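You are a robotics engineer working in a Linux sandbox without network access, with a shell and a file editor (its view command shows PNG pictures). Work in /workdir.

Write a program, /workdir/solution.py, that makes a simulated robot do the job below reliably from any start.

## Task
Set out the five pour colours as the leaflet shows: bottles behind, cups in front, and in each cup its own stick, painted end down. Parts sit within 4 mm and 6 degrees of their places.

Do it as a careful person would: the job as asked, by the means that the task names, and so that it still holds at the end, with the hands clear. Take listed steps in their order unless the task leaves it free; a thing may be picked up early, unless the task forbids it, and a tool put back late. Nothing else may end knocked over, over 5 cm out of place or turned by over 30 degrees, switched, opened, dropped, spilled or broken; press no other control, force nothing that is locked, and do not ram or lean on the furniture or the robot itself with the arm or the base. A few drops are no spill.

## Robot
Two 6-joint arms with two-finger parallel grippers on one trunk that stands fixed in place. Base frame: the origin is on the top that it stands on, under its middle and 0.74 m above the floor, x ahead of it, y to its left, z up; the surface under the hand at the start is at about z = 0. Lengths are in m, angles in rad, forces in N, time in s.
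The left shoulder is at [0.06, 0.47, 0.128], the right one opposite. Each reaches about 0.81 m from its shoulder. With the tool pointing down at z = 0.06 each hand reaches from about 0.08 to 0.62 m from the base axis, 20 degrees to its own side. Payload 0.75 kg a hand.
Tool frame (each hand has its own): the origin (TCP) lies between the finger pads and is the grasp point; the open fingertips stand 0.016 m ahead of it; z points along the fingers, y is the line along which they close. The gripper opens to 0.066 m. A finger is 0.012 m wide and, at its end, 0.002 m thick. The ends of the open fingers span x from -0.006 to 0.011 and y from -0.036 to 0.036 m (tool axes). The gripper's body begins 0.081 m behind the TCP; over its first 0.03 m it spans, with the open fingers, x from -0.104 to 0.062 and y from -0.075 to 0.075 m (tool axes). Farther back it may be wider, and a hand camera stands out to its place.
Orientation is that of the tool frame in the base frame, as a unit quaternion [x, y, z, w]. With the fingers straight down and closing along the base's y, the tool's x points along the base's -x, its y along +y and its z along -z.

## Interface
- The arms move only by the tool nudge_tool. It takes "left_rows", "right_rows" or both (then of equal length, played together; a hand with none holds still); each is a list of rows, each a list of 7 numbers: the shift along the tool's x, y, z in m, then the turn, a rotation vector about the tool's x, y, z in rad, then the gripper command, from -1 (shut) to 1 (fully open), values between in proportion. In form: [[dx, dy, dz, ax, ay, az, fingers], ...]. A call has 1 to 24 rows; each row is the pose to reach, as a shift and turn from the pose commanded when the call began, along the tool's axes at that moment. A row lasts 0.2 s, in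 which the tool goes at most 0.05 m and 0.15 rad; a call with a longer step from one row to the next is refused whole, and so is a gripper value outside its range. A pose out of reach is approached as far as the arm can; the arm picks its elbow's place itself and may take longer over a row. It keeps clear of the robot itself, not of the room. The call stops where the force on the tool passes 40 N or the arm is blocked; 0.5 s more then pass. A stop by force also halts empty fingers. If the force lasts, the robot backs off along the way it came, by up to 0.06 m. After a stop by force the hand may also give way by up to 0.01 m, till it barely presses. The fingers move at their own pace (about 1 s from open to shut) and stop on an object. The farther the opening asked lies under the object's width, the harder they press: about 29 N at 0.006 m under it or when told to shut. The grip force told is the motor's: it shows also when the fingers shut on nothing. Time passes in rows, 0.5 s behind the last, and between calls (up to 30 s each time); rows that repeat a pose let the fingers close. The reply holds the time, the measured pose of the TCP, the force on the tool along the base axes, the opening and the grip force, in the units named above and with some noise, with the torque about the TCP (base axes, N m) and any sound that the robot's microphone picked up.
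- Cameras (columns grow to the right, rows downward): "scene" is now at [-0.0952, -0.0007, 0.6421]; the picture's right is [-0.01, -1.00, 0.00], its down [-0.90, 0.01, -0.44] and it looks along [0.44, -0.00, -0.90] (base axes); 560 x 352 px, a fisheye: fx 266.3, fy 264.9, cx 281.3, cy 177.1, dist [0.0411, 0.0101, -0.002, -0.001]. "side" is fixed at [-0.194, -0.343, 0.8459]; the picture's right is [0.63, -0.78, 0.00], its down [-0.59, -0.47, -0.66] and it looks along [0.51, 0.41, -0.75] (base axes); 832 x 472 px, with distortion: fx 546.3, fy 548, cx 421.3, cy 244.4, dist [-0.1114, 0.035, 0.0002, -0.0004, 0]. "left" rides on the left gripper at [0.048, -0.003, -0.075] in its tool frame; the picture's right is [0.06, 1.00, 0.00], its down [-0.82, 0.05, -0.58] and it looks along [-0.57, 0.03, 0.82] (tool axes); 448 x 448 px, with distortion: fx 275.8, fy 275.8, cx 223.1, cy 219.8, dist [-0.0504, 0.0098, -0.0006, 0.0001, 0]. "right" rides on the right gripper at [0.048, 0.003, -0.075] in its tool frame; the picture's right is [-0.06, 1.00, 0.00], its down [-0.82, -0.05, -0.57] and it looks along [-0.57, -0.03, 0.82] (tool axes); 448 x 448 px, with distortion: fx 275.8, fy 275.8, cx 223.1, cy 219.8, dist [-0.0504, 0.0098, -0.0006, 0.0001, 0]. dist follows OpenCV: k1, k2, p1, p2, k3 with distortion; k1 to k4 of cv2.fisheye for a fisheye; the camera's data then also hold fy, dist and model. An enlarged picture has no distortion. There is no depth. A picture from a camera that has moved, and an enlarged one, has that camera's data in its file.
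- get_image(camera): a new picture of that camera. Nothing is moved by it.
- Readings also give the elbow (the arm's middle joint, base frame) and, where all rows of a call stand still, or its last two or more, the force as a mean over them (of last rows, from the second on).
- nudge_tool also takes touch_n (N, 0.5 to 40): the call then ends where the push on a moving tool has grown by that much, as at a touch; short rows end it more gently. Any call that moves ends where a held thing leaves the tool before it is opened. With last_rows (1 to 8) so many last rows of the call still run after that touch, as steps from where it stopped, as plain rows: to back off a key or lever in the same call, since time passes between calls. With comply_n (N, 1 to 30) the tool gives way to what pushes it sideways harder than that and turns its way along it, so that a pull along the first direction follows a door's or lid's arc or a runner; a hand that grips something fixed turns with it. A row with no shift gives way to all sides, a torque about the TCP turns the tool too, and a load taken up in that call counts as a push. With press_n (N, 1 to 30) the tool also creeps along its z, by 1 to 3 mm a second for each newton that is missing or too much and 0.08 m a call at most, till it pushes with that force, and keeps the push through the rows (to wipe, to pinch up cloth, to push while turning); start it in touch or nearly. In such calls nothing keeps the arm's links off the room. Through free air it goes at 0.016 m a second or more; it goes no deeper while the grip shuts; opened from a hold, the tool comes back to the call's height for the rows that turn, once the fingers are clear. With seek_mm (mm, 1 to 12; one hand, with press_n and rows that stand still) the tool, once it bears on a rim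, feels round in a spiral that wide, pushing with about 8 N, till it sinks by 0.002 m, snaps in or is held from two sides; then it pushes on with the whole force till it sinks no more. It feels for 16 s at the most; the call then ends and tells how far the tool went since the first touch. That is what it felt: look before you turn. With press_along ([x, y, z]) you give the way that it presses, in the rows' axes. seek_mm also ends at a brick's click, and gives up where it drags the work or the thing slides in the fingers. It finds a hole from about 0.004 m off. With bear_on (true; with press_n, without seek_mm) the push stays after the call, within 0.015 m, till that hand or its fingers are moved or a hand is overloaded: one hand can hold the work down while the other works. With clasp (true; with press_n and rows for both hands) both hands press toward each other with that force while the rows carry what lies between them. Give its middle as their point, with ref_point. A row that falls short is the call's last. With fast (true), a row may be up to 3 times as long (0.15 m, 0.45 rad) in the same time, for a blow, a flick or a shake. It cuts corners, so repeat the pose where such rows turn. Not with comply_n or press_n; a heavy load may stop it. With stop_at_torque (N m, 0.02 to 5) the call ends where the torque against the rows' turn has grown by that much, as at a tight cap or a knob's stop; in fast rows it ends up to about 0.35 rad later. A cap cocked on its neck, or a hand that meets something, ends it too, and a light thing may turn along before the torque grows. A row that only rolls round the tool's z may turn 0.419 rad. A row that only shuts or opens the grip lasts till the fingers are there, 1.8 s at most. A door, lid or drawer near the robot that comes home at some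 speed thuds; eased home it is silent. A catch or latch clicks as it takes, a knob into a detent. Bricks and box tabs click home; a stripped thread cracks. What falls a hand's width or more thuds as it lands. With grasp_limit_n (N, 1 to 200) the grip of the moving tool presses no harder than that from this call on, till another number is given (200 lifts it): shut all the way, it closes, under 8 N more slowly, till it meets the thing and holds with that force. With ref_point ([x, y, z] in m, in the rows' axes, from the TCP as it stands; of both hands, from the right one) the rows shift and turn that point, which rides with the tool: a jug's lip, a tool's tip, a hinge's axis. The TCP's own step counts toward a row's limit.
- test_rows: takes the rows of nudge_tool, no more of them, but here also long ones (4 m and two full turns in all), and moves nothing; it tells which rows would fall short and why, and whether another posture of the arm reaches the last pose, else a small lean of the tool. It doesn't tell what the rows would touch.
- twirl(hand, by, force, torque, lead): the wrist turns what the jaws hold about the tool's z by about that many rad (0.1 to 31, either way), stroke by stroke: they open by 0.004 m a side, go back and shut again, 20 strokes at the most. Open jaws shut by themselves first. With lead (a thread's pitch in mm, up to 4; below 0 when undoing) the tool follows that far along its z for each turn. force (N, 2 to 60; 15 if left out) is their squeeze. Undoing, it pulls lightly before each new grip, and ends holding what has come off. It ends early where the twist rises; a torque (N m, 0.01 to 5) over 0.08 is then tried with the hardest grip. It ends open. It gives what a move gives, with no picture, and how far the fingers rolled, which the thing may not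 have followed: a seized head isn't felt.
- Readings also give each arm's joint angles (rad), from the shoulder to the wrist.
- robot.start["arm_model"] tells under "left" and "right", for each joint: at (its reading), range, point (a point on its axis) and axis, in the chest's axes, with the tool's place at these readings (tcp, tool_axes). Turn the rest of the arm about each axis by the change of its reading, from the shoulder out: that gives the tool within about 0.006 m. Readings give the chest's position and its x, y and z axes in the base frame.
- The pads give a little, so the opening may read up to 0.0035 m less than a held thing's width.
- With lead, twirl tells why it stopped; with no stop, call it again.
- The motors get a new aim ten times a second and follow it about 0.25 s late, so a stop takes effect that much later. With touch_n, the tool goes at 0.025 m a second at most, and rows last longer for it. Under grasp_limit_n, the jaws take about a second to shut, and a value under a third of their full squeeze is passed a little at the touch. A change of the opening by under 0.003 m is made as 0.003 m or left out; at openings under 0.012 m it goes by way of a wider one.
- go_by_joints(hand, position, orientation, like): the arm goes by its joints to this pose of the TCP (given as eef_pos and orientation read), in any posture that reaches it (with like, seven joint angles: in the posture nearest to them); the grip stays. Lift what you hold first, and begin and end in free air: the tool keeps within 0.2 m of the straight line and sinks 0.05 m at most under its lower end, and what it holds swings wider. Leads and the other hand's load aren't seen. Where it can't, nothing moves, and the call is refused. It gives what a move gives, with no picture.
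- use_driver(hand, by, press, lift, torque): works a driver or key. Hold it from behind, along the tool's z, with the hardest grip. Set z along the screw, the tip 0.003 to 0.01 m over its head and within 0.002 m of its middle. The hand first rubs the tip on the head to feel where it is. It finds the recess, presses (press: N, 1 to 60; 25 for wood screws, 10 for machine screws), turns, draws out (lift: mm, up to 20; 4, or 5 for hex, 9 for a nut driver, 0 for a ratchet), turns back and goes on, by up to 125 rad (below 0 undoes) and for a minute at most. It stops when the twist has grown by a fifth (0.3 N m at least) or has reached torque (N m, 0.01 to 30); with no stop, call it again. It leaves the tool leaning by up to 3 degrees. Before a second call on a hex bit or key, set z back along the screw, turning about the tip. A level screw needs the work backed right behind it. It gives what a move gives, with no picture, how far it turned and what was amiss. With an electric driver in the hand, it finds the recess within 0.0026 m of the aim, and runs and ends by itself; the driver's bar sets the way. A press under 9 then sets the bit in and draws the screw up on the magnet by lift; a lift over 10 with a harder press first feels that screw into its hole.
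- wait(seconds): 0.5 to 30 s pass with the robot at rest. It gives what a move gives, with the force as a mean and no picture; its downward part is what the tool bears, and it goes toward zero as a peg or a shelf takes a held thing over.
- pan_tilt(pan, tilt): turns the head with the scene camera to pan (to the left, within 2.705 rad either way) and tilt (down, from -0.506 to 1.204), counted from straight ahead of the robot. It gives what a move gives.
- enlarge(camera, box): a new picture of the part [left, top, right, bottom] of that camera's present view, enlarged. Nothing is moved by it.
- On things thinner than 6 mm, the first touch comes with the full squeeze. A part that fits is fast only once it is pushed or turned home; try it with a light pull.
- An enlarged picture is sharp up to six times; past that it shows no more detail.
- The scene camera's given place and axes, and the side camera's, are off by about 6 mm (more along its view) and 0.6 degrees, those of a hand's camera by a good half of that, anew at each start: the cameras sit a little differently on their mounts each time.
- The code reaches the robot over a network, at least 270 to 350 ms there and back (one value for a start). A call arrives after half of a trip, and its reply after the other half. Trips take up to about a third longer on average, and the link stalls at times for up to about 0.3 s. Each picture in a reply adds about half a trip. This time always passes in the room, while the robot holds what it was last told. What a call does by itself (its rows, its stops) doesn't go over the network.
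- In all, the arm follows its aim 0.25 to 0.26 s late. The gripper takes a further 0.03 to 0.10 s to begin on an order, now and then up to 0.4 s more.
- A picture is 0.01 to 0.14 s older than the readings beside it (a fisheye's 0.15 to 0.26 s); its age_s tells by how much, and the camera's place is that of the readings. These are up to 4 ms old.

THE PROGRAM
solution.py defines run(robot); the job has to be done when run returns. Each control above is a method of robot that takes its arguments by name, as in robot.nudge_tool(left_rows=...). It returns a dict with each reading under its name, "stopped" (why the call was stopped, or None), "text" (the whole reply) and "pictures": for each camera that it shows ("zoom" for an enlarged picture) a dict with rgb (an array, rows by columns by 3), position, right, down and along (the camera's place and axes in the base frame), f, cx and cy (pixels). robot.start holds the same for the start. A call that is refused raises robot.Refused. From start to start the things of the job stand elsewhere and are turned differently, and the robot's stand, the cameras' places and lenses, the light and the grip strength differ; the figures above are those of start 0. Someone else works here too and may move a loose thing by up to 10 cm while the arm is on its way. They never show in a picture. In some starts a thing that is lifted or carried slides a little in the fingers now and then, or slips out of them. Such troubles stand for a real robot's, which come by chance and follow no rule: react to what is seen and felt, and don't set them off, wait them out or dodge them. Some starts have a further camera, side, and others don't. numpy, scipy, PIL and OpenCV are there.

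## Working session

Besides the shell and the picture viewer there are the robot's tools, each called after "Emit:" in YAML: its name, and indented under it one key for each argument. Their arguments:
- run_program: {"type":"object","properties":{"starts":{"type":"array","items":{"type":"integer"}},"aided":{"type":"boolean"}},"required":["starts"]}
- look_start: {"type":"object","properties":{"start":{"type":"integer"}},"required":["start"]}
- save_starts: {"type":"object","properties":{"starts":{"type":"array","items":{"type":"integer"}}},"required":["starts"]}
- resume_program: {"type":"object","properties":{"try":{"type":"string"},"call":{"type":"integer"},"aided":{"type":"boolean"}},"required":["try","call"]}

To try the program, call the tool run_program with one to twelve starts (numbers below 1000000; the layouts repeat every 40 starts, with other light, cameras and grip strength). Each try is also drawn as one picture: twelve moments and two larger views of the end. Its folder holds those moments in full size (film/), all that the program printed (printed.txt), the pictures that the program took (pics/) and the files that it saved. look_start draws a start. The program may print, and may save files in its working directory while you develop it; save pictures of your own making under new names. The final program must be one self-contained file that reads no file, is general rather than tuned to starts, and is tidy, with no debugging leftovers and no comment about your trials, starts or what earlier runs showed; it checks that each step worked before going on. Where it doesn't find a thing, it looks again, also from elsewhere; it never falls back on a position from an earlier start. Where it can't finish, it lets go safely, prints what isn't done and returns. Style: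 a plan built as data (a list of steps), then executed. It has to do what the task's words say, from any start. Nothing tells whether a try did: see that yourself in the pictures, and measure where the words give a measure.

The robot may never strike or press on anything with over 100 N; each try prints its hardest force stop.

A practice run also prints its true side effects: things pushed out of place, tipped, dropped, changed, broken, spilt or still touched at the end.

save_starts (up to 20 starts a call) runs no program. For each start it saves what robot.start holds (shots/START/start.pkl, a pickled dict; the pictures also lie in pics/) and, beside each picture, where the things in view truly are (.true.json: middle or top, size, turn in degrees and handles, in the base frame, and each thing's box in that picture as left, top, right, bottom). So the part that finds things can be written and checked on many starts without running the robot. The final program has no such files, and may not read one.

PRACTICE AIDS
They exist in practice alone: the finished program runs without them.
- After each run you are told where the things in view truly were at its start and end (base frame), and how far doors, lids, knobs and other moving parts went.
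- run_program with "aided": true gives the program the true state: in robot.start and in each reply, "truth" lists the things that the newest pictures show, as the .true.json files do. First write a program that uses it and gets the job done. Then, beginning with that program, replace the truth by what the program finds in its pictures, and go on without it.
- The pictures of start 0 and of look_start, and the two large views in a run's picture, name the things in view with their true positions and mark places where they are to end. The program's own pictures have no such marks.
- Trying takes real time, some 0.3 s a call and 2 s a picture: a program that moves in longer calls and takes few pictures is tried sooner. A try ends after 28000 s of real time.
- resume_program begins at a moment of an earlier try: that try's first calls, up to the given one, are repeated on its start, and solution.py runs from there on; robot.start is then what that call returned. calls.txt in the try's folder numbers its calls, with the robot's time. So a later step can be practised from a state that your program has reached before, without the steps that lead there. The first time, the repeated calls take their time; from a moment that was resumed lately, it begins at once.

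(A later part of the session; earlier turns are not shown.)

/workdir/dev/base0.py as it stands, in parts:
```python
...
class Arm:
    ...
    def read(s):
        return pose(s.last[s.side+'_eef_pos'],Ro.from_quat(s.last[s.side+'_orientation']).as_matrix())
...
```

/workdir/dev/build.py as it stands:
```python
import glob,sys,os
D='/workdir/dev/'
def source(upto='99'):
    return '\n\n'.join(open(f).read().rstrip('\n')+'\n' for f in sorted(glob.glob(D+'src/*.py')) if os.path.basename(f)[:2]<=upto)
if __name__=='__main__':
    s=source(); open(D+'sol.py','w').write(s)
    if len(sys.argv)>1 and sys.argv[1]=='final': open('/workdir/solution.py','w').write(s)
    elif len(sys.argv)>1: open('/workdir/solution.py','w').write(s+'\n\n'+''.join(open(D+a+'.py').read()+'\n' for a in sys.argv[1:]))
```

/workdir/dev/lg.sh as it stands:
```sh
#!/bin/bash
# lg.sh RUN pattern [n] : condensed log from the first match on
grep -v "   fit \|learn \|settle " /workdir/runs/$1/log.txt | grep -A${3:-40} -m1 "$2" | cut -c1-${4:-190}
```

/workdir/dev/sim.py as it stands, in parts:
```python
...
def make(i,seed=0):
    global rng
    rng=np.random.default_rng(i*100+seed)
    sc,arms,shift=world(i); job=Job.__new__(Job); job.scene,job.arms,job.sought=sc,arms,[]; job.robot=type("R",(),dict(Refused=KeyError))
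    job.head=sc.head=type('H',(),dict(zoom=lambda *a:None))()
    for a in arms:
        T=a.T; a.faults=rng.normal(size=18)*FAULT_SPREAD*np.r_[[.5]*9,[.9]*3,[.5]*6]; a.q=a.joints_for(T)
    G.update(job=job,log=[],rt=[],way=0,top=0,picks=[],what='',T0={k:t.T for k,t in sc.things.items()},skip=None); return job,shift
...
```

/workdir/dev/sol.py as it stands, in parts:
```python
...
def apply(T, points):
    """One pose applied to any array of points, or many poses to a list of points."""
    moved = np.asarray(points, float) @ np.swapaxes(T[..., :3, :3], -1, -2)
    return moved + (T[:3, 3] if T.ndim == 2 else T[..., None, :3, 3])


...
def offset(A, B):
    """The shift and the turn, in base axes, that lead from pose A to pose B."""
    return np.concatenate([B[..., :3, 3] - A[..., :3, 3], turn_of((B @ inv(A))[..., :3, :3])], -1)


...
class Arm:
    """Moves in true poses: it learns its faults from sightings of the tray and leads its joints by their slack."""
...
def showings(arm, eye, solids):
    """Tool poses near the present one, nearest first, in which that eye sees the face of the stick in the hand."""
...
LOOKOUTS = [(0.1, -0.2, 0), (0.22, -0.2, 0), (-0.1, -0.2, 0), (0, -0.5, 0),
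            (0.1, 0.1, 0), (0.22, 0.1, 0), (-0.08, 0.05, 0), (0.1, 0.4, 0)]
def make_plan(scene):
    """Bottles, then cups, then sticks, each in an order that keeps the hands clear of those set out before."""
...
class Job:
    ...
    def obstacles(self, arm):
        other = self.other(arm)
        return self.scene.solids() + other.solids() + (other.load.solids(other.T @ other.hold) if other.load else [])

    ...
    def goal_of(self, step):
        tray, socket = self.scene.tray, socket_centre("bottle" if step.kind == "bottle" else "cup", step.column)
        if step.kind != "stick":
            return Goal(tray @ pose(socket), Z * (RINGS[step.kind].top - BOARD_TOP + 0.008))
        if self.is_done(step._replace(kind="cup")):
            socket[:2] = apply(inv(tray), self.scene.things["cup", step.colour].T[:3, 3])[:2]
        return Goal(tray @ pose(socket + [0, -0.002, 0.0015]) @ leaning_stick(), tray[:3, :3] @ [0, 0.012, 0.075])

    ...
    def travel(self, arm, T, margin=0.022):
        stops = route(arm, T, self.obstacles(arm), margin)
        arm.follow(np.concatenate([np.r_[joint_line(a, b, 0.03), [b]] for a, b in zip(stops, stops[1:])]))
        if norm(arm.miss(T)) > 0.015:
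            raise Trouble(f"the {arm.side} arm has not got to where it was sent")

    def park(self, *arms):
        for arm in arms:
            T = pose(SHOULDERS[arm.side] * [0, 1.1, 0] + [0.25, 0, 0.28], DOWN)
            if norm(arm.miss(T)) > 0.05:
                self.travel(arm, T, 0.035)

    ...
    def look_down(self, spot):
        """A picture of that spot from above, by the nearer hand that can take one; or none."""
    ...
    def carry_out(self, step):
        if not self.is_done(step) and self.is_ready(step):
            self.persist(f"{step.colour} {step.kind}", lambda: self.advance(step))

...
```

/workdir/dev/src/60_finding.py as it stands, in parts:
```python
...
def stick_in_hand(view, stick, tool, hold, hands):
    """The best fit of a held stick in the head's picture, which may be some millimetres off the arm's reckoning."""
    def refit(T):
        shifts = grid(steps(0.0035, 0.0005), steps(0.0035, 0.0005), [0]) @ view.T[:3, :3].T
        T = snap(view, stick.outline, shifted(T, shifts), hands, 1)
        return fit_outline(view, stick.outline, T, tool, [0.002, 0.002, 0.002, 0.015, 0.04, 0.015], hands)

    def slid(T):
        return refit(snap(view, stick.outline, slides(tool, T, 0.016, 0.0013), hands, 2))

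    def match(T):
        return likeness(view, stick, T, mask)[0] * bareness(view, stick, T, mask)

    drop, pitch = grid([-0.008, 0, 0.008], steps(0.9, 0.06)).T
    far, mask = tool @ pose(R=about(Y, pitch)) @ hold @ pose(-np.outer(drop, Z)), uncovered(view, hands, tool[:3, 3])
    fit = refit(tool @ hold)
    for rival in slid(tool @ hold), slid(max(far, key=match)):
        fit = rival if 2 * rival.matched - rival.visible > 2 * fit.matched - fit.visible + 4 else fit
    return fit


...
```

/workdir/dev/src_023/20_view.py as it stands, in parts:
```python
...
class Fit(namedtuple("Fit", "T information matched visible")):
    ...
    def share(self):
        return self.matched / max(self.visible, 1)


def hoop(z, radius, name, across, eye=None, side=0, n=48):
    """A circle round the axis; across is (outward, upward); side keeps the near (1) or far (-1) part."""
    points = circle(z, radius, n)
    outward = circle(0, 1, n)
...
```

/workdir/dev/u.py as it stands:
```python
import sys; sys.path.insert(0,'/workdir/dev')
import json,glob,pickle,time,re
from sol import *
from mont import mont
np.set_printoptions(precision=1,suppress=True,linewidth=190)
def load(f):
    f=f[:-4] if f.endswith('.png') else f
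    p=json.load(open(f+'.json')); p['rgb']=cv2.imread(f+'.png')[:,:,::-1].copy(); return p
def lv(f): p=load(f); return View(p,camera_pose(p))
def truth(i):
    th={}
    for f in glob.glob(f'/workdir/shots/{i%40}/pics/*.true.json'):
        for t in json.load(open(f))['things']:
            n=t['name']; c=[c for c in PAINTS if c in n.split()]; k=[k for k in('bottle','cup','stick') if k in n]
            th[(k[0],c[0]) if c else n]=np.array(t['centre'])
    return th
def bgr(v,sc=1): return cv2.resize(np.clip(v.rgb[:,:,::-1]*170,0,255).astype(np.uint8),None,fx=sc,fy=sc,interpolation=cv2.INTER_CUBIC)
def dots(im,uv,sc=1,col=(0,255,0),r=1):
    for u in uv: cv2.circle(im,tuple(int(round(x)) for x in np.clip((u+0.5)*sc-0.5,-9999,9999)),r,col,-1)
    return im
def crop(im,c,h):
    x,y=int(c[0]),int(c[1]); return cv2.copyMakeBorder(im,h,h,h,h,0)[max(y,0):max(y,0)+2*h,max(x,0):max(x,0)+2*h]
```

```bash
cd /workdir/dev; python3 - <<'E'
f='src/60_finding.py'; s=open(f).read()
s=s.replace("2 * rival.matched - rival.visible > 2 * fit.matched - fit.visible + 4","rival.merit > fit.merit + 4"); open(f,'w').write(s)
f='src/20_view.py'; s=open(f).read()
s=s.replace('''        return self.matched / max(self.visible, 1)
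''','''        return self.matched / max(self.visible, 1)

    @property
    def merit(self):
        return self.matched - (self.visible - self.matched)
'''); open(f,'w').write(s)
E
python3 build.py
cat > lk.py <<'E'
from sim import *
import sim
for i in (0,2,6):
    job,shift=make(i,1); sc=job.scene
    plan=make_plan(sc)
    for s in plan[:10]: sc.things[s[:2]].T=job.goal_of(s).T
    out=[]
    for spot in apply(sc.tray,LOOKOUTS):
        t0=time.time(); Arm.look=lambda s:(s.side[0],(apply(s.T@s.mount,[0,0,0])*100).round().astype(int).tolist())
        try: r=job.look_down(spot)
        except Trouble as e: r=str(e)
        out.append(((spot[:2]*100).round().astype(int).tolist(),r,round(time.time()-t0,1)))
    print(i,shift,*out,G['log'],sep='\n  ')
    Arm.look=lambda s:None
    # showings
    job.park(*job.arms); eye=np.array([-.095,0,.642])
    def hold(s,arm):
        if arm.load.kind=='stick':
            t0=time.time(); L=list(itertools.islice(showings(arm,eye,s.obstacles(arm)),0,21,20)); here=arm.T; w=G['way']
            for T in L: s.travel(arm,T)
            s.travel(arm,here)
            print('   ',arm.load,arm.side,(here[:3,3]*100).round().tolist(),[offset(here,T)*[100,100,100,57,57,57] for T in L],'way %.2f t %.1f'%(G['way']-w,time.time()-t0))
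    Job.check_hold=hold
    if i==2:
      for st in plan[10:]: job.carry_out(st)
      print(G['log'])
E
python3 lk.py
```

```text
0
  0.0
  ([40, -5], [('r', [33, -13, 28])], 0.1)
  ([52, -5], [('r', [32, -6, 22])], 0.1)
  ([20, -5], [('r', [16, -15, 27])], 0.1)
  ([30, -35], [('r', [29, -35, 29])], 0.1)
  ([40, 25], [('l', [39, 25, 30])], 0.1)
  ([52, 25], [('l', [42, 29, 27])], 0.1)
  ([22, 20], [('l', [21, 20, 30])], 0.1)
  ([40, 55], [('l', [40, 55, 30])], 0.1)
  []
2
  -0.1
  ([40, -15], [('r', [32, -22, 27])], 0.1)
  ([52, -15], [('r', [43, -21, 27])], 0.1)
  ([20, -15], [('r', [19, -15, 29])], 0.1)
  ([30, -45], [('r', [30, -45, 29])], 0.1)
  ([40, 15], [('l', [32, 22, 27])], 0.1)
  ([52, 15], [('l', [43, 21, 27])], 0.1)
  ([22, 10], [('l', [21, 10, 29])], 0.1)
  ([40, 45], [('l', [40, 45, 29])], 0.1)
  []
    the teal stick left [45.0, -6.0, 15.0] [array([-5. ,  0. ,  1.9,  0. , 14.2, -0. ]), array([  5.1,   8.2,   6.9,  -1.8, -14.2, -14.2])] way 0.37 t 0.5
    the teal stick left [25.0, 17.0, 19.0] [array([ 0.,  0.,  7.,  0., -0.,  0.]), array([ -0.9,   8. ,   1.7,  -0. , -14.2,   0. ])] way 0.59 t 0.6
    the violet stick right [45.0, -23.0, 11.0] [array([ 0., -8.,  2.,  0., -0., -0.]), array([ -5.9,  -8. ,   2. ,   3.6,  28.4, -14. ])] way 0.46 t 0.6
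    the violet stick right [16.0, 9.0, 12.0] [] way 0.00 t 0.6
    the violet stick left [16.0, 9.0, 17.0] [array([ 0.,  8.,  2.,  0.,  0., -0.]), array([ -4.7,   7.7,   6.8,   1.8,  14.2, -14.2])] way 0.57 t 0.7
    the violet stick left [26.0, 10.0, 20.0] [array([  4.8,   0. ,   6.8,   0. , -14.3,   0. ]), array([  4.4,   8.5,   6.4,  -3.6, -28.4, -14. ])] way 0.66 t 0.7
    the copper stick right [45.0, -19.0, 11.0] [array([-5.9,  0. ,  2. , -1.8, 14.2, 14.2]), array([ 0.1,  0. ,  7. , -0. , 28.5, -0. ])] way 0.59 t 0.7
    the copper stick right [30.0, 10.0, 16.0] [] way 0.00 t 0.6
    the copper stick left [30.0, 13.0, 20.0] [array([ 0.6,  0.3,  1.8, -1.8, 14.2, 14.2]), array([ 5. ,  7.9,  2. , -0. , -0. , 28.5])] way 0.50 t 0.7
    the copper stick left [26.0, 26.0, 20.0] [array([ 0.,  0.,  2., -0.,  0., -0.]), array([  4.3,   0.4,   6.7,  -3.6, -28.4, -14. ])] way 0.27 t 0.4
    the gold stick right [46.0, -14.0, 16.0] [array([ 0.,  0.,  2.,  0., -0., -0.]), array([  4.8,  -8. ,   6.9,   0. , -14.3,   0. ])] way 0.28 t 0.4
    the gold stick right [26.0, -6.0, 20.0] [array([ -3.7,  -9.9,   1.9,   7.1,  13. , -56.7])] way 0.73 t 0.4
    the berry stick left [45.0, -10.0, 16.0] [array([-4.8,  0. ,  1.8, -0. , 14.2, -0. ]), array([ 2.2,  8.6,  6.4, -3.6, 28.4, 14. ])] way 0.38 t 0.6
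    the berry stick left [26.0, 2.0, 20.0] [array([  5.2,  -7.2,   6.4,  -7.1, -27.9, -27.9]), array([  7.3,  -7.9,   6.8,  -7.1, -13. , -56.7])] way 1.88 t 1.0
['hand:', 'hand:']
6
  -0.049999999999999996
  ([40, -10], [('r', [32, -18, 27])], 0.1)
  ([52, -10], [('r', [43, -16, 27])], 0.1)
  ([20, -10], [('r', [19, -10, 29])], 0.1)
  ([30, -40], [('r', [30, -40, 29])], 0.1)
  ([40, 20], [('l', [40, 20, 30])], 0.1)
  ([52, 20], [('l', [42, 25, 28])], 0.1)
  ([22, 15], [('l', [21, 15, 29])], 0.1)
  ([40, 50], [('l', [40, 50, 29])], 0.1)
  []
```

```bash
cd /workdir/dev; echo "stick stick" > chaos.txt; rm -rf src_024; cp -r src src_024; python3 build.py dbg chaos; python3 -c "import ast;ast.parse(open('/workdir/solution.py').read())"
```

```text
(no output)
```

Emit:
run_program:
  starts: [38,39,40,43,46,48]
  aided: true

```text
start 38: the program ran to its end; ended at 1245 s after 572 calls; force stops 0; side effects: none; picture: runs/024_start38/film.png
truly, at the start (base frame, m): sealed copper bottle middle [0.147, -0.235, 0.052], turned -98.0 degrees; copper class cup middle [0.449, 0.45, 0.035], turned -85.0 degrees; copper tipped stick middle [0.455, -0.083, 0.063], turned -90.0 degrees; sealed teal bottle middle [0.536, -0.184, 0.052], turned -30.0 degrees; teal class cup middle [0.426, 0.547, 0.035], turned 157.0 degrees; teal tipped stick middle [0.455, 0.037, 0.063], turned -90.0 degrees; sealed violet bottle middle [0.397, -0.074, 0.052], turned 92.0 degrees; violet class cup middle [0.443, 0.243, 0.035], turned 86.0 degrees; violet tipped stick middle [0.455, -0.123, 0.063], turned -90.0 degrees; sealed berry bottle middle [0.386, -0.169, 0.052], turned 156.0 degrees; berry class cup middle [0.26, 0.418, 0.035], turned -135.0 degrees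; berry tipped stick middle [0.455, 0.002, 0.063], turned -90.0 degrees; sealed gold bottle middle [0.307, -0.25, 0.052], turned -87.0 degrees; gold class cup middle [0.204, 0.561, 0.035], turned -158.0 degrees; gold tipped stick middle [0.455, -0.043, 0.063], turned -90.0 degrees; kitchen roll middle [0.72, 0.7, 0.115], turned -70.0 degrees
truly, at the end (base frame, m): sealed copper bottle middle [0.333, 0.31, 0.064], turned -118.0 degrees; copper class cup middle [0.262, 0.309, 0.047], turned -135.0 degrees; copper tipped stick middle [0.26, 0.324, 0.067], turned -178.0 degrees; sealed teal bottle middle [0.333, 0.229, 0.064], turned 70.0 degrees; teal class cup middle [0.262, 0.229, 0.047], turned 118.0 degrees; teal tipped stick middle [0.261, 0.244, 0.068], turned -178.0 degrees; sealed violet bottle middle [0.332, 0.149, 0.064], turned 62.0 degrees; violet class cup middle [0.262, 0.15, 0.047], turned 66.0 degrees; violet tipped stick middle [0.261, 0.165, 0.068], turned 1.0 degrees; sealed berry bottle middle [0.332, 0.071, 0.064], turned -165.0 degrees; berry class cup middle [0.261, 0.069, 0.047], turned -174.0 degrees; berry tipped stick middle [0.26, 0.084, 0.068], turned 4.0 degrees; sealed gold bottle middle [0.331, -0.01, 0.064], turned -67.0 degrees; gold class cup middle [0.261, -0.01, 0.047], turned 142.0 degrees; gold tipped stick middle [0.259, 0.004, 0.067], turned 4.0 degrees
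violet stick: the right arm stopped: the held thing left the tool (induced)
violet stick: there is no open place to put the violet stick down
violet stick: there is no open place to put the violet stick down
violet stick: there is no open place to put the violet stick down
violet stick: there is no open place to put the violet stick down
berry stick: the left arm stopped: the held thing left the tool (induced)
berry stick: the left arm stopped: stopped in row 9 (left hand): the held thing left the tool; the commanded pose is now the measured one
calls 570 real 1131

start 39: the program ran to its end; ended at 1483 s after 652 calls; force stops 0; side effects: none; picture: runs/024_start39/film.png
truly, at the start (base frame, m): sealed copper bottle middle [0.214, -0.216, 0.052], turned -91.0 degrees; copper class cup middle [0.431, 0.408, 0.035], turned 114.0 degrees; copper tipped stick middle [0.455, -0.082, 0.063], turned -90.0 degrees; sealed teal bottle middle [0.449, -0.261, 0.052], turned 35.0 degrees; teal class cup middle [0.521, 0.48, 0.035], turned -13.0 degrees; teal tipped stick middle [0.455, 0.038, 0.063], turned -90.0 degrees; sealed violet bottle middle [0.355, -0.182, 0.052], turned -5.0 degrees; violet class cup middle [0.473, 0.289, 0.035], turned 88.0 degrees; violet tipped stick middle [0.455, -0.122, 0.063], turned -90.0 degrees; sealed berry bottle middle [0.335, -0.122, 0.052], turned -49.0 degrees; berry class cup middle [0.316, 0.43, 0.035], turned 127.0 degrees; berry tipped stick middle [0.455, 0.002, 0.063], turned -90.0 degrees; sealed gold bottle middle [0.259, -0.146, 0.052], turned -114.0 degrees; gold class cup middle [0.279, 0.524, 0.035], turned 163.0 degrees; gold tipped stick middle [0.455, -0.042, 0.063], turned -90.0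 degrees; kitchen roll middle [0.72, 0.7, 0.115], turned -70.0 degrees
truly, at the end (base frame, m): sealed copper bottle middle [0.333, 0.31, 0.064], turned -101.0 degrees; copper class cup middle [0.261, 0.31, 0.047], turned 73.0 degrees; copper tipped stick middle [0.261, 0.325, 0.068], turned 1.0 degrees; sealed teal bottle middle [0.333, 0.23, 0.064], turned 44.0 degrees; teal class cup middle [0.26, 0.229, 0.047], turned -63.0 degrees; teal tipped stick middle [0.26, 0.244, 0.068], turned 2.0 degrees; sealed violet bottle middle [0.332, 0.151, 0.064], turned -15.0 degrees; violet class cup middle [0.261, 0.149, 0.047], turned 58.0 degrees; violet tipped stick middle [0.261, 0.165, 0.067], turned -179.0 degrees; sealed berry bottle middle [0.332, 0.071, 0.064], turned -129.0 degrees; berry class cup middle [0.26, 0.068, 0.047], turned 88.0 degrees; berry tipped stick middle [0.26, 0.083, 0.067], turned 0.0 degrees; sealed gold bottle middle [0.333, -0.01, 0.064], turned -113.0 degrees; gold class cup middle [0.262, -0.011, 0.047], turned 142.0 degrees; gold tipped stick middle [0.263, 0.004, 0.067], turned -1.0 degrees
copper stick: the left arm stopped: the held thing left the tool (induced)
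copper stick: there is no open place to put the copper stick down
copper stick: there is no open place to put the copper stick down
copper stick: there is no open place to put the copper stick down
copper stick: there is no open place to put the copper stick down
gold stick: the left arm stopped: the held thing left the tool (induced)
calls 650 real 1429

start 40: the program ran to its end; ended at 1843 s after 815 calls; force stops 0; side effects: none; picture: runs/024_start40/film.png
truly, at the start (base frame, m): sealed copper bottle middle [0.284, -0.233, 0.052], turned -112.0 degrees; copper class cup middle [0.501, 0.435, 0.035], turned -107.0 degrees; copper tipped stick middle [0.455, -0.083, 0.063], turned -90.0 degrees; sealed teal bottle middle [0.524, -0.19, 0.052], turned 28.0 degrees; teal class cup middle [0.432, 0.546, 0.035], turned -37.0 degrees; teal tipped stick middle [0.455, 0.037, 0.063], turned -90.0 degrees; sealed violet bottle middle [0.384, -0.104, 0.052], turned -51.0 degrees; violet class cup middle [0.41, 0.367, 0.035], turned 60.0 degrees; violet tipped stick middle [0.455, -0.123, 0.063], turned -90.0 degrees; sealed berry bottle middle [0.174, -0.129, 0.052], turned -60.0 degrees; berry class cup middle [0.157, 0.315, 0.035], turned 13.0 degrees; berry tipped stick middle [0.455, 0.002, 0.063], turned -90.0 degrees; sealed gold bottle middle [0.433, -0.174, 0.052], turned 82.0 degrees; gold class cup middle [0.233, 0.575, 0.035], turned 170.0 degrees; gold tipped stick middle [0.455, -0.043, 0.063], turned -90.0 degrees; colours leaflet middle [0.651, 0.074, 0.133], turned -97.0 degrees
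truly, at the end (base frame, m): sealed copper bottle middle [0.333, 0.309, 0.064], turned -102.0 degrees; copper class cup middle [0.261, 0.309, 0.047], turned -157.0 degrees; copper tipped stick middle [0.26, 0.324, 0.068], turned -178.0 degrees; sealed teal bottle middle [0.333, 0.229, 0.064], turned -13.0 degrees; teal class cup middle [0.261, 0.228, 0.047], turned -106.0 degrees; teal tipped stick middle [0.259, 0.243, 0.067], turned 4.0 degrees; sealed violet bottle middle [0.333, 0.15, 0.064], turned -11.0 degrees; violet class cup middle [0.261, 0.149, 0.047], turned 9.0 degrees; violet tipped stick middle [0.26, 0.164, 0.068], turned -176.0 degrees; sealed berry bottle middle [0.333, 0.069, 0.064], turned -49.0 degrees; berry class cup middle [0.26, 0.069, 0.047], turned 13.0 degrees; berry tipped stick middle [0.26, 0.084, 0.068], turned 1.0 degrees; sealed gold bottle middle [0.333, -0.01, 0.064], turned 82.0 degrees; gold class cup middle [0.261, -0.01, 0.047], turned 100.0 degrees; gold tipped stick middle [0.26, 0.004, 0.067], turned 4.0 degrees
copper stick: the left arm stopped: the held thing left the tool (induced)
copper stick: there is no open place to put the copper stick down
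copper stick: there is no open place to put the copper stick down
copper stick: there is no open place to put the copper stick down
copper stick: there is no open place to put the copper stick down
berry stick: the left arm stopped: the held thing left the tool (induced)
berry stick: the fingers shut to 0.000 m, which is not the berry stick
berry bottle: the berry bottle does not go down
copper stick: the fingers shut to 0.000 m, which is not the copper stick
calls 813 real 1700

start 43: the program ran to its end; ended at 1348 s after 606 calls; force stops 0; side effects: none; picture: runs/024_start43/film.png
truly, at the start (base frame, m): sealed copper bottle middle [0.239, -0.146, 0.052], turned -92.0 degrees; copper class cup middle [0.428, 0.434, 0.035], turned -82.0 degrees; copper tipped stick middle [0.455, -0.083, 0.063], turned -90.0 degrees; sealed teal bottle middle [0.472, -0.24, 0.052], turned 113.0 degrees; teal class cup middle [0.393, 0.611, 0.035], turned -128.0 degrees; teal tipped stick middle [0.455, 0.037, 0.063], turned -90.0 degrees; sealed violet bottle middle [0.387, -0.145, 0.052], turned -104.0 degrees; violet class cup middle [0.446, 0.202, 0.035], turned 85.0 degrees; violet tipped stick middle [0.455, -0.123, 0.063], turned -90.0 degrees; sealed berry bottle middle [0.325, -0.132, 0.052], turned -42.0 degrees; berry class cup middle [0.284, 0.453, 0.035], turned 141.0 degrees; berry tipped stick middle [0.455, 0.002, 0.063], turned -90.0 degrees; sealed gold bottle middle [0.301, -0.235, 0.052], turned 1.0 degrees; gold class cup middle [0.201, 0.585, 0.035], turned -19.0 degrees; gold tipped stick middle [0.455, -0.043, 0.063], turned -90.0 degrees; kitchen roll middle [0.72, 0.7, 0.115], turned -70.0 degrees
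truly, at the end (base frame, m): sealed copper bottle middle [0.333, 0.309, 0.064], turned -52.0 degrees; copper class cup middle [0.262, 0.309, 0.047], turned -129.0 degrees; copper tipped stick middle [0.261, 0.324, 0.067], turned 4.0 degrees; sealed teal bottle middle [0.333, 0.23, 0.064], turned 122.0 degrees; teal class cup middle [0.261, 0.229, 0.047], turned 151.0 degrees; teal tipped stick middle [0.259, 0.241, 0.066], turned 1.0 degrees; sealed violet bottle middle [0.333, 0.149, 0.064], turned -84.0 degrees; violet class cup middle [0.261, 0.149, 0.047], turned 65.0 degrees; violet tipped stick middle [0.26, 0.162, 0.066], turned -179.0 degrees; sealed berry bottle middle [0.333, 0.07, 0.064], turned 38.0 degrees; berry class cup middle [0.261, 0.068, 0.047], turned 91.0 degrees; berry tipped stick middle [0.261, 0.084, 0.068], turned -180.0 degrees; sealed gold bottle middle [0.333, -0.009, 0.064], turned 13.0 degrees; gold class cup middle [0.261, -0.012, 0.047], turned -88.0 degrees; gold tipped stick middle [0.26, 0.004, 0.068], turned 1.0 degrees
teal stick: the left arm stopped: the held thing left the tool (induced)
teal stick: the fingers shut to 0.000 m, which is not the teal stick
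teal stick: the fingers shut to 0.000 m, which is not the teal stick
violet stick: the right arm stopped: the held thing left the tool (induced)
calls 604 real 1205

start 46: the program ran to its end; ended at 3258 s after 1557 calls; force stops 0; side effects: lu stick teal is still touched; picture: runs/024_start46/film.png
truly, at the start (base frame, m): sealed copper bottle middle [0.18, -0.276, 0.052], turned -157.0 degrees; copper class cup middle [0.395, 0.396, 0.035], turned -85.0 degrees; copper tipped stick middle [0.455, -0.133, 0.063], turned -90.0 degrees; sealed teal bottle middle [0.556, -0.226, 0.052], turned 9.0 degrees; teal class cup middle [0.403, 0.538, 0.035], turned -4.0 degrees; teal tipped stick middle [0.455, -0.013, 0.063], turned -90.0 degrees; sealed violet bottle middle [0.339, -0.181, 0.052], turned -58.0 degrees; violet class cup middle [0.431, 0.198, 0.035], turned 48.0 degrees; violet tipped stick middle [0.455, -0.173, 0.063], turned -90.0 degrees; sealed berry bottle middle [0.211, -0.15, 0.052], turned -43.0 degrees; berry class cup middle [0.255, 0.404, 0.035], turned -171.0 degrees; berry tipped stick middle [0.455, -0.048, 0.063], turned -90.0 degrees; sealed gold bottle middle [0.343, -0.29, 0.052], turned -69.0 degrees; gold class cup middle [0.242, 0.492, 0.035], turned 168.0 degrees; gold tipped stick middle [0.455, -0.093, 0.063], turned -90.0 degrees; kitchen roll middle [0.72, 0.65, 0.115], turned -70.0 degrees
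truly, at the end (base frame, m): sealed copper bottle middle [0.332, 0.26, 0.064], turned -158.0 degrees; copper class cup middle [0.26, 0.258, 0.047], turned -126.0 degrees; copper tipped stick middle [0.26, 0.274, 0.068], turned -179.0 degrees; sealed teal bottle middle [0.333, 0.179, 0.064], turned 98.0 degrees; teal class cup middle [0.261, 0.18, 0.047], turned -63.0 degrees; teal tipped stick middle [0.115, -0.182, 0.078], turned 4.0 degrees; sealed violet bottle middle [0.135, 0.0, 0.052], turned -4.0 degrees; violet class cup middle [0.261, 0.099, 0.047], turned 29.0 degrees; violet tipped stick middle [0.261, 0.114, 0.068], turned -178.0 degrees; sealed berry bottle middle [0.114, 0.08, 0.052], turned -114.0 degrees; berry class cup middle [0.261, 0.019, 0.047], turned 149.0 degrees; berry tipped stick middle [0.258, 0.034, 0.067], turned 9.0 degrees; sealed gold bottle middle [0.332, -0.059, 0.064], turned -49.0 degrees; gold class cup middle [0.26, -0.061, 0.047], turned 158.0 degrees; gold tipped stick middle [0.259, -0.046, 0.068], turned -179.0 degrees
teal stick: the left arm stopped: the held thing left the tool (induced)
teal stick: the fingers shut to 0.000 m, which is not the teal stick
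teal stick: the fingers shut to 0.000 m, which is not the teal stick
teal stick: the fingers shut to 0.000 m, which is not the teal stick
teal stick: the fingers shut to 0.000 m, which is not the teal stick
copper stick: the right arm stopped: the held thing left the tool (induced)
teal stick: the fingers shut to 0.000 m, which is not the teal stick
teal stick: the fingers shut to 0.000 m, which is not the teal stick
teal stick: the fingers shut to 0.000 m, which is not the teal stick
teal stick: the fingers shut to 0.000 m, which is not the teal stick
teal stick: the fingers shut to 0.000 m, which is not the teal stick
teal stick: the fingers shut to 0.000 m, which is not the teal stick
teal stick: the fingers shut to 0.000 m, which is not the teal stick
teal stick: the fingers shut to 0.000 m, which is not the teal stick
teal stick: the fingers shut to 0.000 m, which is not the teal stick
teal stick: the fingers shut to 0.000 m, which is not the teal stick
teal stick: the fingers shut to 0.000 m, which is not the teal stick
teal stick: the fingers shut to 0.000 m, which is not the teal stick
teal stick: the fingers shut to 0.000 m, which is not the teal stick
teal stick: the teal stick does not go down
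teal stick: there is no open place to put the teal stick down
looking over: there is no open place to put the teal stick down
looking over: there is no open place to put the teal stick down
looking over: there is no open place to put the teal stick down
looking over: there is no open place to put the teal stick down
looking over: there is no open place to put the teal stick down
Not done: the violet bottle is not in its place.
Not done: the berry bottle is not in its place.
Not done: the teal stick is not in its place.
calls 1555 real 3059

start 48: the program ran to its end; ended at 1149 s after 532 calls; force stops 0; side effects: none; picture: runs/024_start48/film.png
truly, at the start (base frame, m): sealed copper bottle middle [0.253, -0.334, 0.052], turned -139.0 degrees; copper class cup middle [0.425, 0.339, 0.035], turned 146.0 degrees; copper tipped stick middle [0.455, -0.183, 0.063], turned -90.0 degrees; sealed teal bottle middle [0.448, -0.335, 0.052], turned -145.0 degrees; teal class cup middle [0.38, 0.459, 0.035], turned -106.0 degrees; teal tipped stick middle [0.455, -0.063, 0.063], turned -90.0 degrees; sealed violet bottle middle [0.398, -0.148, 0.052], turned -81.0 degrees; violet class cup middle [0.445, 0.157, 0.035], turned 77.0 degrees; violet tipped stick middle [0.455, -0.223, 0.063], turned -90.0 degrees; sealed berry bottle middle [0.28, -0.201, 0.052], turned -68.0 degrees; berry class cup middle [0.167, 0.321, 0.035], turned 148.0 degrees; berry tipped stick middle [0.455, -0.098, 0.063], turned -90.0 degrees; sealed gold bottle middle [0.363, -0.249, 0.052], turned -146.0 degrees; gold class cup middle [0.322, 0.327, 0.035], turned -175.0 degrees; gold tipped stick middle [0.455, -0.143, 0.063], turned -90.0 degrees; kitchen roll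 middle [0.72, 0.6, 0.115], turned -70.0 degrees
truly, at the end (base frame, m): sealed copper bottle middle [0.332, 0.21, 0.064], turned -138.0 degrees; copper class cup middle [0.261, 0.208, 0.047], turned 117.0 degrees; copper tipped stick middle [0.26, 0.223, 0.067], turned -178.0 degrees; sealed teal bottle middle [0.332, 0.129, 0.064], turned -134.0 degrees; teal class cup middle [0.261, 0.129, 0.047], turned -147.0 degrees; teal tipped stick middle [0.26, 0.144, 0.067], turned 4.0 degrees; sealed violet bottle middle [0.333, 0.05, 0.064], turned -31.0 degrees; violet class cup middle [0.261, 0.049, 0.047], turned 67.0 degrees; violet tipped stick middle [0.261, 0.064, 0.067], turned 2.0 degrees; sealed berry bottle middle [0.332, -0.029, 0.064], turned -59.0 degrees; berry class cup middle [0.261, -0.031, 0.047], turned 162.0 degrees; berry tipped stick middle [0.259, -0.017, 0.067], turned 3.0 degrees; sealed gold bottle middle [0.333, -0.109, 0.064], turned -126.0 degrees; gold class cup middle [0.261, -0.111, 0.047], turned 165.0 degrees; gold tipped stick middle [0.264, -0.098, 0.066], turned 176.0 degrees
copper stick: the right arm stopped: the held thing left the tool (induced)
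gold stick: the right arm stopped: the held thing left the tool (induced)
calls 530 real 1071
```

```bash
cd /workdir/dev; ./lg.sh 024_start38 CHAOS 60 | grep -v "glide\|travel" | head -50; echo; grep "CHAOS\|LOCATE\| PICK\|TROUBLE\|MAKE_ROOM\| PLACE\|PUT_ASIDE" /workdir/runs/024_start46/log.txt | grep -A70 -m1 CHAOS | cut -c1-200 | head -40
```

```text
350/773s CHAOS ('stick', 'violet') at [ 456.9 -126.5  110.2]
350/778s REPLY nudge_tool STOPPED the held thing left the tool (induced) ["right joints allow a turn about the tool's z of: [5.061, -0.873]"]
350/778s TROUBLE the right arm stopped: the held thing left the tool (induced)
351/781s  SECURE the violet stick
352/781s    hold True [ 19.5   4.7  10.9 -18.2 -64.1  15.7]
354/786s   RECOVERED ['None', 'the violet stick']
354/786s TROUBLE there is no open place to put the violet stick down
355/788s  SECURE the violet stick
356/788s    hold True [18.1 -4.  11.1 -4.  -8.9 -8.2]
357/792s   RECOVERED ['None', 'the violet stick']
357/792s TROUBLE there is no open place to put the violet stick down
358/794s  SECURE the violet stick
359/794s    hold True [-0.   0.1 -0.3 -0.1 -0.6 -0.9]
359/794s   RECOVERED ['None', 'the violet stick']
359/794s TROUBLE there is no open place to put the violet stick down
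360/798s  SECURE the violet stick
361/798s    hold True [-0.2  0.1  0.2 -1.5 -1.6 -3.3]
361/798s   RECOVERED ['None', 'the violet stick']
361/798s TROUBLE there is no open place to put the violet stick down
362/802s  SECURE the violet stick
363/802s    hold True [ 0.3  0.  -0.2 -2.6  2.2 -0.9]
363/802s   RECOVERED ['None', 'the violet stick']
363/802s STEP Step(kind='stick', colour='copper', column=0) real 694
363/802s  PUT_ASIDE the violet stick
372/823s    fingers right 29.7 0.0 [-2.  -1.4  1.8]
377/837s    INCUP the violet stick None None  88.0
384/844s   LOCATE [('the violet stick', (array([172.4,   4.1,   6.7]), 'err [ 0.  -0.5 -0.4] tilt 90.1/90'))]
386/844s  PICK left the copper stick tilt -45 cost 3.3 [454.9 -75.    5.3] err [-0.3  0.4 -0.8] tilt 2.5/3
392/863s    fingers left 0.8 28.3 [ 3.5 -2.7  3.9]
394/865s    hold True [-0.6 -0.9  0.1 12.2 -6.1 10.7]
394/865s  PLACE left the copper stick [258.8 303.1  17.9]
399/882s    hold True [  0.4   0.7  -1.  -23.5  -1.3  -2.4]
401/882s    hold True [ 0.1  0.1  0.3 -1.5  0.7  0.3]
404/886s    hold True [ 0.  -0.1 -0.1  3.  -1.6 -0.8]
410/899s    fingers left 30.0 0.1 [-0.2  0.1  0.7]
414/907s    INCUP the copper stick None [ -1.8 -13.6   4.4] err [-0.3 -0.7  0.8] tilt 28.4/27 -178.0
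414/907s STEP Step(kind='stick', colour='gold', column=4) real 796
416/907s  PICK left the gold stick tilt 45 cost 3.9 [457.5 -35.1   4.9] err [ 1.3  0.3 -1.2] tilt 3.2/3
422/924s    fingers left 0.8 32.8 [-2.8  3.5  1.8]

342/758s CHAOS ('stick', 'teal') at [381.5  53.9 209.2]
342/761s TROUBLE the left arm stopped: the held thing left the tool (induced)
384/849s   LOCATE [('the teal stick', (array([369.9,  -3.1,  -0.2]), 'err [ 0.6  0.4 -1.2] tilt 90.1/90'))]
386/849s  PICK left the teal stick tilt -65 cost 22.3 [370.6  -3.4  -0.2] err [ 1.   0.1 -1.2] tilt 90.1/90
394/869s TROUBLE the fingers shut to 0.000 m, which is not the teal stick
437/962s   LOCATE [('the teal stick', (array([370.2,  -3. ,  -0.2]), 'err [ 1.1  0.5 -1.3] tilt 90.1/90'))]
439/962s  PICK left the teal stick tilt -65 cost 22.8 [370.5  -3.4  -0.2] err [ 1.   0.1 -1.3] tilt 90.1/90
447/982s TROUBLE the fingers shut to 0.000 m, which is not the teal stick
490/1073s   LOCATE [('the teal stick', (array([369.9,  -3. ,  -0.1]), 'err [ 0.5  0.5 -1.2] tilt 90.1/90'))]
492/1073s  PICK left the teal stick tilt -65 cost 23.3 [370.6  -3.4  -0.1] err [ 1.   0.2 -1.2] tilt 90.1/90
500/1092s TROUBLE the fingers shut to 0.000 m, which is not the teal stick
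543/1182s   LOCATE [('the teal stick', (array([369.6,  -3. ,  -0.2]), 'err [ 0.4  0.5 -1.3] tilt 90.1/90'))]
545/1182s  PICK left the teal stick tilt -65 cost 23.8 [370.7  -3.4  -0.2] err [ 1.1  0.2 -1.3] tilt 90.1/90
553/1202s TROUBLE the fingers shut to 0.000 m, which is not the teal stick
596/1288s   LOCATE [('the teal stick', (array([370.3,  -3.2,  -0.1]), 'err [ 1.   0.3 -1.1] tilt 90.0/90'))]
598/1288s  PICK right the violet stick tilt 62 cost 3.2 [ 450.6 -168.8    5.6] err [-1.   1.1 -0.5] tilt 2.4/3
620/1348s  PLACE left the violet stick [255.7  87.9  17.9]
636/1376s  PICK right the copper stick tilt 62 cost 3.2 [ 452.  -129.5    5.7] err [-0.3  0.8 -0.4] tilt 2.5/3
645/1402s CHAOS ('stick', 'copper') at [375.2 -50.4 183.2]
645/1405s TROUBLE the right arm stopped: the held thing left the tool (induced)
657/1435s   LOCATE [('the copper stick', (array([380.9, -56.5,  12.4]), 'err [ 2.  -0.  -0.6] tilt 90.0/90'))]
659/1435s  PICK right the copper stick tilt 105 cost 25.1 [379.9 -55.7  12.4] err [ 0.8  0.5 -0.7] tilt 90.1/90
689/1532s  PLACE left the copper stick [254.  247.9  17.9]
707/1563s  PICK right the gold stick tilt 30 cost 2.8 [454.6 -89.8   4.9] err [ 1.5  0.5 -1.2] tilt 3.1/3
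714/1581s  PLACE right the gold stick [255.6 -71.7  17.9]
735/1623s  PICK left the berry stick tilt -30 cost 2.8 [452.8 -49.7   5.1] err [ 0.5  0.5 -1. ] tilt 3.3/3
743/1643s  PLACE left the berry stick [255.3   8.5  17.9]
769/1688s  PICK left the teal stick tilt -65 cost 31.3 [370.6  -3.3  -0.1] err [ 1.   0.2 -1.1] tilt 90.0/90
776/1709s TROUBLE the fingers shut to 0.000 m, which is not the teal stick
819/1795s   LOCATE [('the teal stick', (array([369.8,  -2.9,  -0.2]), 'err [ 0.6  0.6 -1.3] tilt 90.1/90'))]
821/1795s  PICK left the teal stick tilt -65 cost 31.8 [370.6  -3.3  -0.2] err [ 1.   0.2 -1.3] tilt 90.1/90
829/1814s TROUBLE the fingers shut to 0.000 m, which is not the teal stick
872/1898s   LOCATE [('the teal stick', (array([369.7,  -3.6,  -0.2]), 'err [ 0.4 -0.1 -1.3] tilt 90.1/90'))]
874/1898s  PICK left the teal stick tilt -65 cost 32.3 [370.7  -3.3  -0.2] err [ 1.1  0.2 -1.3] tilt 90.1/90
882/1917s TROUBLE the fingers shut to 0.000 m, which is not the teal stick
925/2003s   LOCATE [('the teal stick', (array([370. ,  -3.6,  -0.2]), 'err [ 0.6 -0.1 -1.2] tilt 90.1/90'))]
927/2003s  PICK left the teal stick tilt -65 cost 32.8 [370.5  -3.4  -0.2] err [ 0.9  0.2 -1.3] tilt 90.1/90
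935/2022s TROUBLE the fingers shut to 0.000 m, which is not the teal stick
978/2110s   LOCATE [('the teal stick', (array([370. ,  -3.4,  -0.1]), 'err [ 0.6  0.1 -1.2] tilt 90.1/90'))]
980/2110s  PICK left the teal stick tilt -65 cost 33.3 [370.6  -3.4  -0.1] err [ 0.9  0.2 -1.2] tilt 90.1/90
```

```bash
cd /workdir/dev; ./lg.sh 024_start46 "PICK left the teal stick tilt -65" 14; grep "fingers" /workdir/runs/024_start{40,43}/log.txt -B7 | grep -v "   fit \|learn "| grep -B7 "fingers [a-z]* 0.0" | cut -d/ -f4- | cut -c1-170 | head -44; ls /workdir/runs/024_start46/fits | sed -n '/^38[0-9]/p;/^39[0-4]/p' | tr '\n' ' '
```

```text
386/849s  PICK left the teal stick tilt -65 cost 22.3 [370.6  -3.4  -0.2] err [ 1.   0.1 -1.2] tilt 90.1/90
389/861s    travel left [391.2 107.3  69.7] miss [ 0.8  0.1 -0.8  2.6  4.3  3.2]
392/865s       glide l [-0.  -0.6 -0.2 -0.2 -1.3 -1. ] F [-5.8  5.9  1.8] w 27.0
394/869s    fingers left 0.0 17.2 [-4.9  4.4  7.2]
394/869s TROUBLE the fingers shut to 0.000 m, which is not the teal stick
396/872s    fingers left 24.8 0.0 [-4.   6.3  6.8]
398/876s       glide l [-0.8  0.   0.  -1.1  0.5  1. ] F [ 0.5 -1.3 -4.1] w 24.8
398/876s   RECOVERED ['None', 'None']
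400/884s    travel left [251.7 517.1 279.7] miss [-1.7 -0.1  0.3 -2.1  3.5 -0. ]
434/950s    travel left [334.7  88.9 226. ] miss [ 1.8  0.9 -0.  -1.9 -0.9  2.5]
437/962s    travel left [249.4 517.3 280.6] miss [ 0.6 -0.3 -0.6 -4.1 -0.4 -0.1]
437/962s   LOCATE [('the teal stick', (array([370.2,  -3. ,  -0.2]), 'err [ 1.1  0.5 -1.3] tilt 90.1/90'))]
439/962s  PICK left the teal stick tilt -65 cost 22.8 [370.5  -3.4  -0.2] err [ 1.   0.1 -1.3] tilt 90.1/90
442/974s    travel left [391.6 104.6  68.9] miss [ 0.5  2.8 -0.2  1.3  3.3  6.2]
445/978s       glide l [-1.2 -1.4 -0.2  0.7 -3.3 -2.4] F [-5.3  3.3  2.8] w 27.0
024_start40/log.txt:608/1382s    fingers left 48.0 0.0 [ 0.9 -3.   2.5]
--
024_start40/log.txt-613/1398s    travel left [251.3 516.4 280.3] miss [-1.3  0.6 -0.3  1.2  2.   1.2]
024_start40/log.txt-615/1398s  PICK left the berry stick tilt -0 cost 1.9 [343.   34.8   5. ] err [-37.9 -26.6  50.1] tilt 15.0/98
024_start40/log.txt-617/1408s    travel left [342.3  73.6 155.1] miss [ 0.3  0.8 -1.2  0.9 -1.  -2.6]
024_start40/log.txt-619/1412s       glide l [-0.2  1.   0.2  2.6 -0.1  2.6] F [ 0.8 -0.2  3. ] w 26.4
024_start40/log.txt-619/1412s       settle l [-0.2  1.   0.2  2.6 -0.1  2.6] F [ 0.8 -0.2  3. ] w 26.4
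024_start40/log.txt:620/1414s    fingers left 0.0 25.4 [ 2.4 -2.7  1.7]
--
024_start40/log.txt:727/1644s    fingers left 48.0 0.1 [-1.2  0.9  2.5]
--
024_start40/log.txt-732/1659s    travel left [251.1 516.5 280.5] miss [-1.1  0.5 -0.5  3.  -1.5 -0.9]
024_start40/log.txt-734/1659s  PICK right the copper stick tilt -78 cost 11.9 [125.  -36.5   0.3] err [ 0.6 -0.2 -0.8] tilt 90.1/90
024_start40/log.txt-737/1675s    travel right [  64.4 -112.2   74.4] miss [-1.3 -1.1 -1.   5.1 -0.2 -4. ]
024_start40/log.txt-740/1679s       glide r [ 0.4 -1.9 -0.5  0.8 -0.3 -1.2] F [-0.4  1.4  2.5] w 26.6
024_start40/log.txt-742/1682s       settle r [-0.1 -0.  -0.3 -0.   1.5 -1.1] F [-0.8  7.2 -1.3] w 26.6
024_start40/log.txt:744/1686s    fingers right 0.0 25.7 [-0.4  1.7  1.6]
--
024_start43/log.txt:364/822s    fingers left 25.4 0.0 [ 5.2 -2.4  0.7]
--
024_start43/log.txt-374/840s   LOCATE [('the teal stick', (array([432.7, 193.4,  -3.7]), 'err [-38.5 -13.2  51.2] tilt 11.0/90'))]
024_start43/log.txt-376/840s  PICK left the teal stick tilt -0 cost 1.9 [440.  194.2  -0.8] err [-34.8 -13.5  53.4] tilt 14.5/90
024_start43/log.txt-378/851s    travel left [408.4 165.8 146.1] miss [1.3 0.7 1.6 1.8 0.4 3.1]
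024_start43/log.txt-380/854s       glide l [-0.4  1.  -1.   4.1  1.1 -0.4] F [ 1.4 -0.9  2.8] w 25.4
024_start43/log.txt-380/854s       settle l [-0.4  1.  -1.   4.1  1.1 -0.4] F [ 1.4 -0.9  2.8] w 25.4
024_start43/log.txt:381/856s    fingers left 0.0 0.5 [ 0.5 -0.7  1.1]
--
024_start43/log.txt:383/860s    fingers left 25.0 0.1 [ 0.5 -1.2  1.6]
--
024_start43/log.txt-393/881s   LOCATE [('the teal stick', (array([432.8, 193.4,  -3.9]), 'err [-38.9 -13.2  51. ] tilt 11.4/90'))]
024_start43/log.txt-395/881s  PICK left the teal stick tilt -0 cost 1.9 [442.4 194.9  -3.2] err [-31.5 -12.7  51.2] tilt 13.7/90
024_start43/log.txt-398/894s    travel left [415.  171.8 146.7] miss [ 1.3  1.5  0.3  2.1 -1.5  2.7]
024_start43/log.txt-400/898s       glide l [-0.2  1.2 -0.8  4.2 -0.9  2. ] F [ 1.  -2.5  3.3] w 25.0
024_start43/log.txt-400/898s       settle l [-0.2  1.2 -0.8  4.2 -0.9  2. ] F [ 1.  -2.5  3.3] w 25.0
024_start43/log.txt:401/899s    fingers left 0.0 0.0 [0.6 0.1 1.2]
382_stick_teal.jpg 386_stick_teal.jpg 391_stick_teal.jpg 
```

```bash
cd /workdir/dev; cat t3.py; python3 t3.py 448 024_start46:389,024_start46:442 2>&1 | tail -3
```

```text
from u import *
def pics(run,calls):
    R=pickle.load(open(f'/workdir/runs/{run}/rec.pkl','rb'))
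    return [e for c in calls for e in R if e['picture'].get('call')==c and e['kind']!='learn']
if __name__=='__main__':
    ims=[]
    for a in sys.argv[2:]:
        run,calls=a.split(':')
        for e in pics(run,list(map(int,calls.split(',')))):
            im=cv2.resize(e['picture']['rgb'][:,:,::-1],(int(sys.argv[1]),)*2); cv2.putText(im,'%s %d'%(run[-7:],e['picture']['call']),(2,14),0,.5,(0,255,255)); ims.append(im)
    n=min(len(ims),1500//int(sys.argv[1])); ims+=[0*ims[0]]*(-len(ims)%n); cv2.imwrite('m.png',np.concatenate([np.concatenate(ims[i:i+n],1) for i in range(0,len(ims),n)]))
    run,calls=a.split(':')
    ^^^^^^^^^
ValueError: too many values to unpack (expected 2)
```

```bash
cd /workdir/dev; python3 t3.py 490 024_start46:391,386 024_start43:376 2>&1 | tail -3; ./lg.sh 024_start43 "CHAOS" 12; ./lg.sh 024_start40 "CHAOS ('stick', 'berry" 30 | grep -v "glide\|travel"; grep "^739/\|^74[0-4]/" /workdir/runs/024_start40/log.txt | cut -c1-160
```

```text
362/813s CHAOS ('stick', 'teal') at [367.3 200.7 226.4]
362/818s REPLY nudge_tool STOPPED the held thing left the tool (induced) ["left joints allow a turn about the tool's z of: [4.014, -1.92]"]
362/818s TROUBLE the left arm stopped: the held thing left the tool (induced)
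364/822s    fingers left 25.4 0.0 [ 5.2 -2.4  0.7]
364/822s   RECOVERED ['None', 'None']
367/829s    travel left [250.7 516.7 281.5] miss [-0.7  0.3 -1.5 -4.2  5.8  1.1]
374/840s   LOCATE [('the teal stick', (array([432.7, 193.4,  -3.7]), 'err [-38.5 -13.2  51.2] tilt 11.0/90'))]
376/840s  PICK left the teal stick tilt -0 cost 1.9 [440.  194.2  -0.8] err [-34.8 -13.5  53.4] tilt 14.5/90
378/851s    travel left [408.4 165.8 146.1] miss [1.3 0.7 1.6 1.8 0.4 3.1]
380/854s       glide l [-0.4  1.  -1.   4.1  1.1 -0.4] F [ 1.4 -0.9  2.8] w 25.4
381/856s    fingers left 0.0 0.5 [ 0.5 -0.7  1.1]
381/856s TROUBLE the fingers shut to 0.000 m, which is not the teal stick
383/860s    fingers left 25.0 0.1 [ 0.5 -1.2  1.6]
521/1191s CHAOS ('stick', 'berry') at [326.1  63.5 241. ]
521/1194s REPLY nudge_tool STOPPED the held thing left the tool (induced) ["left joints allow a turn about the tool's z of: [4.189, -1.92]"]
521/1194s TROUBLE the left arm stopped: the held thing left the tool (induced)
523/1198s    fingers left 25.1 0.0 [ 3.4 -3.2 -0.8]
523/1198s   RECOVERED ['None', 'None']
587/1341s   LOCATE [('the berry stick', (array([338.6,  29.8,   7.5]), 'err [ 3.9 -2.7 -4.6] tilt 15.7/16'))]
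590/1341s  MAKE_ROOM the berry stick
590/1341s  PICK left the berry bottle tilt -0 cost 1.7 [338.4  74.4  10.3] err [-0.1 -0.8 -1.7] tilt 0.7/0
598/1362s    fingers left 30.8 15.9 [-1.1  3.   1.7]
600/1365s    hold True [ 4.7 -0.3  0.   8.  56.5 -0.1]
600/1365s  PLACE left the berry bottle [170.  -0.   0.]
603/1374s    hold True [ -1.6   0.4  -2.1  -6.8 -37.2   0.3]
605/1376s    hold True [-0.  -0.  -0.   1.5 -1.6  0.1]
739/1675s    fit stick_copper 71 0.96 moved [ 1.1  0.4 -0.1 -2.6  1.5 -5.3] err [ 0.5  1.4 -0.7] tilt 89.9/90
740/1679s       glide r [ 0.4 -1.9 -0.5  0.8 -0.3 -1.2] F [-0.4  1.4  2.5] w 26.6
742/1682s       settle r [-0.1 -0.  -0.3 -0.   1.5 -1.1] F [-0.8  7.2 -1.3] w 26.6
744/1686s    fingers right 0.0 25.7 [-0.4  1.7  1.6]
744/1686s TROUBLE the fingers shut to 0.000 m, which is not the copper stick
```

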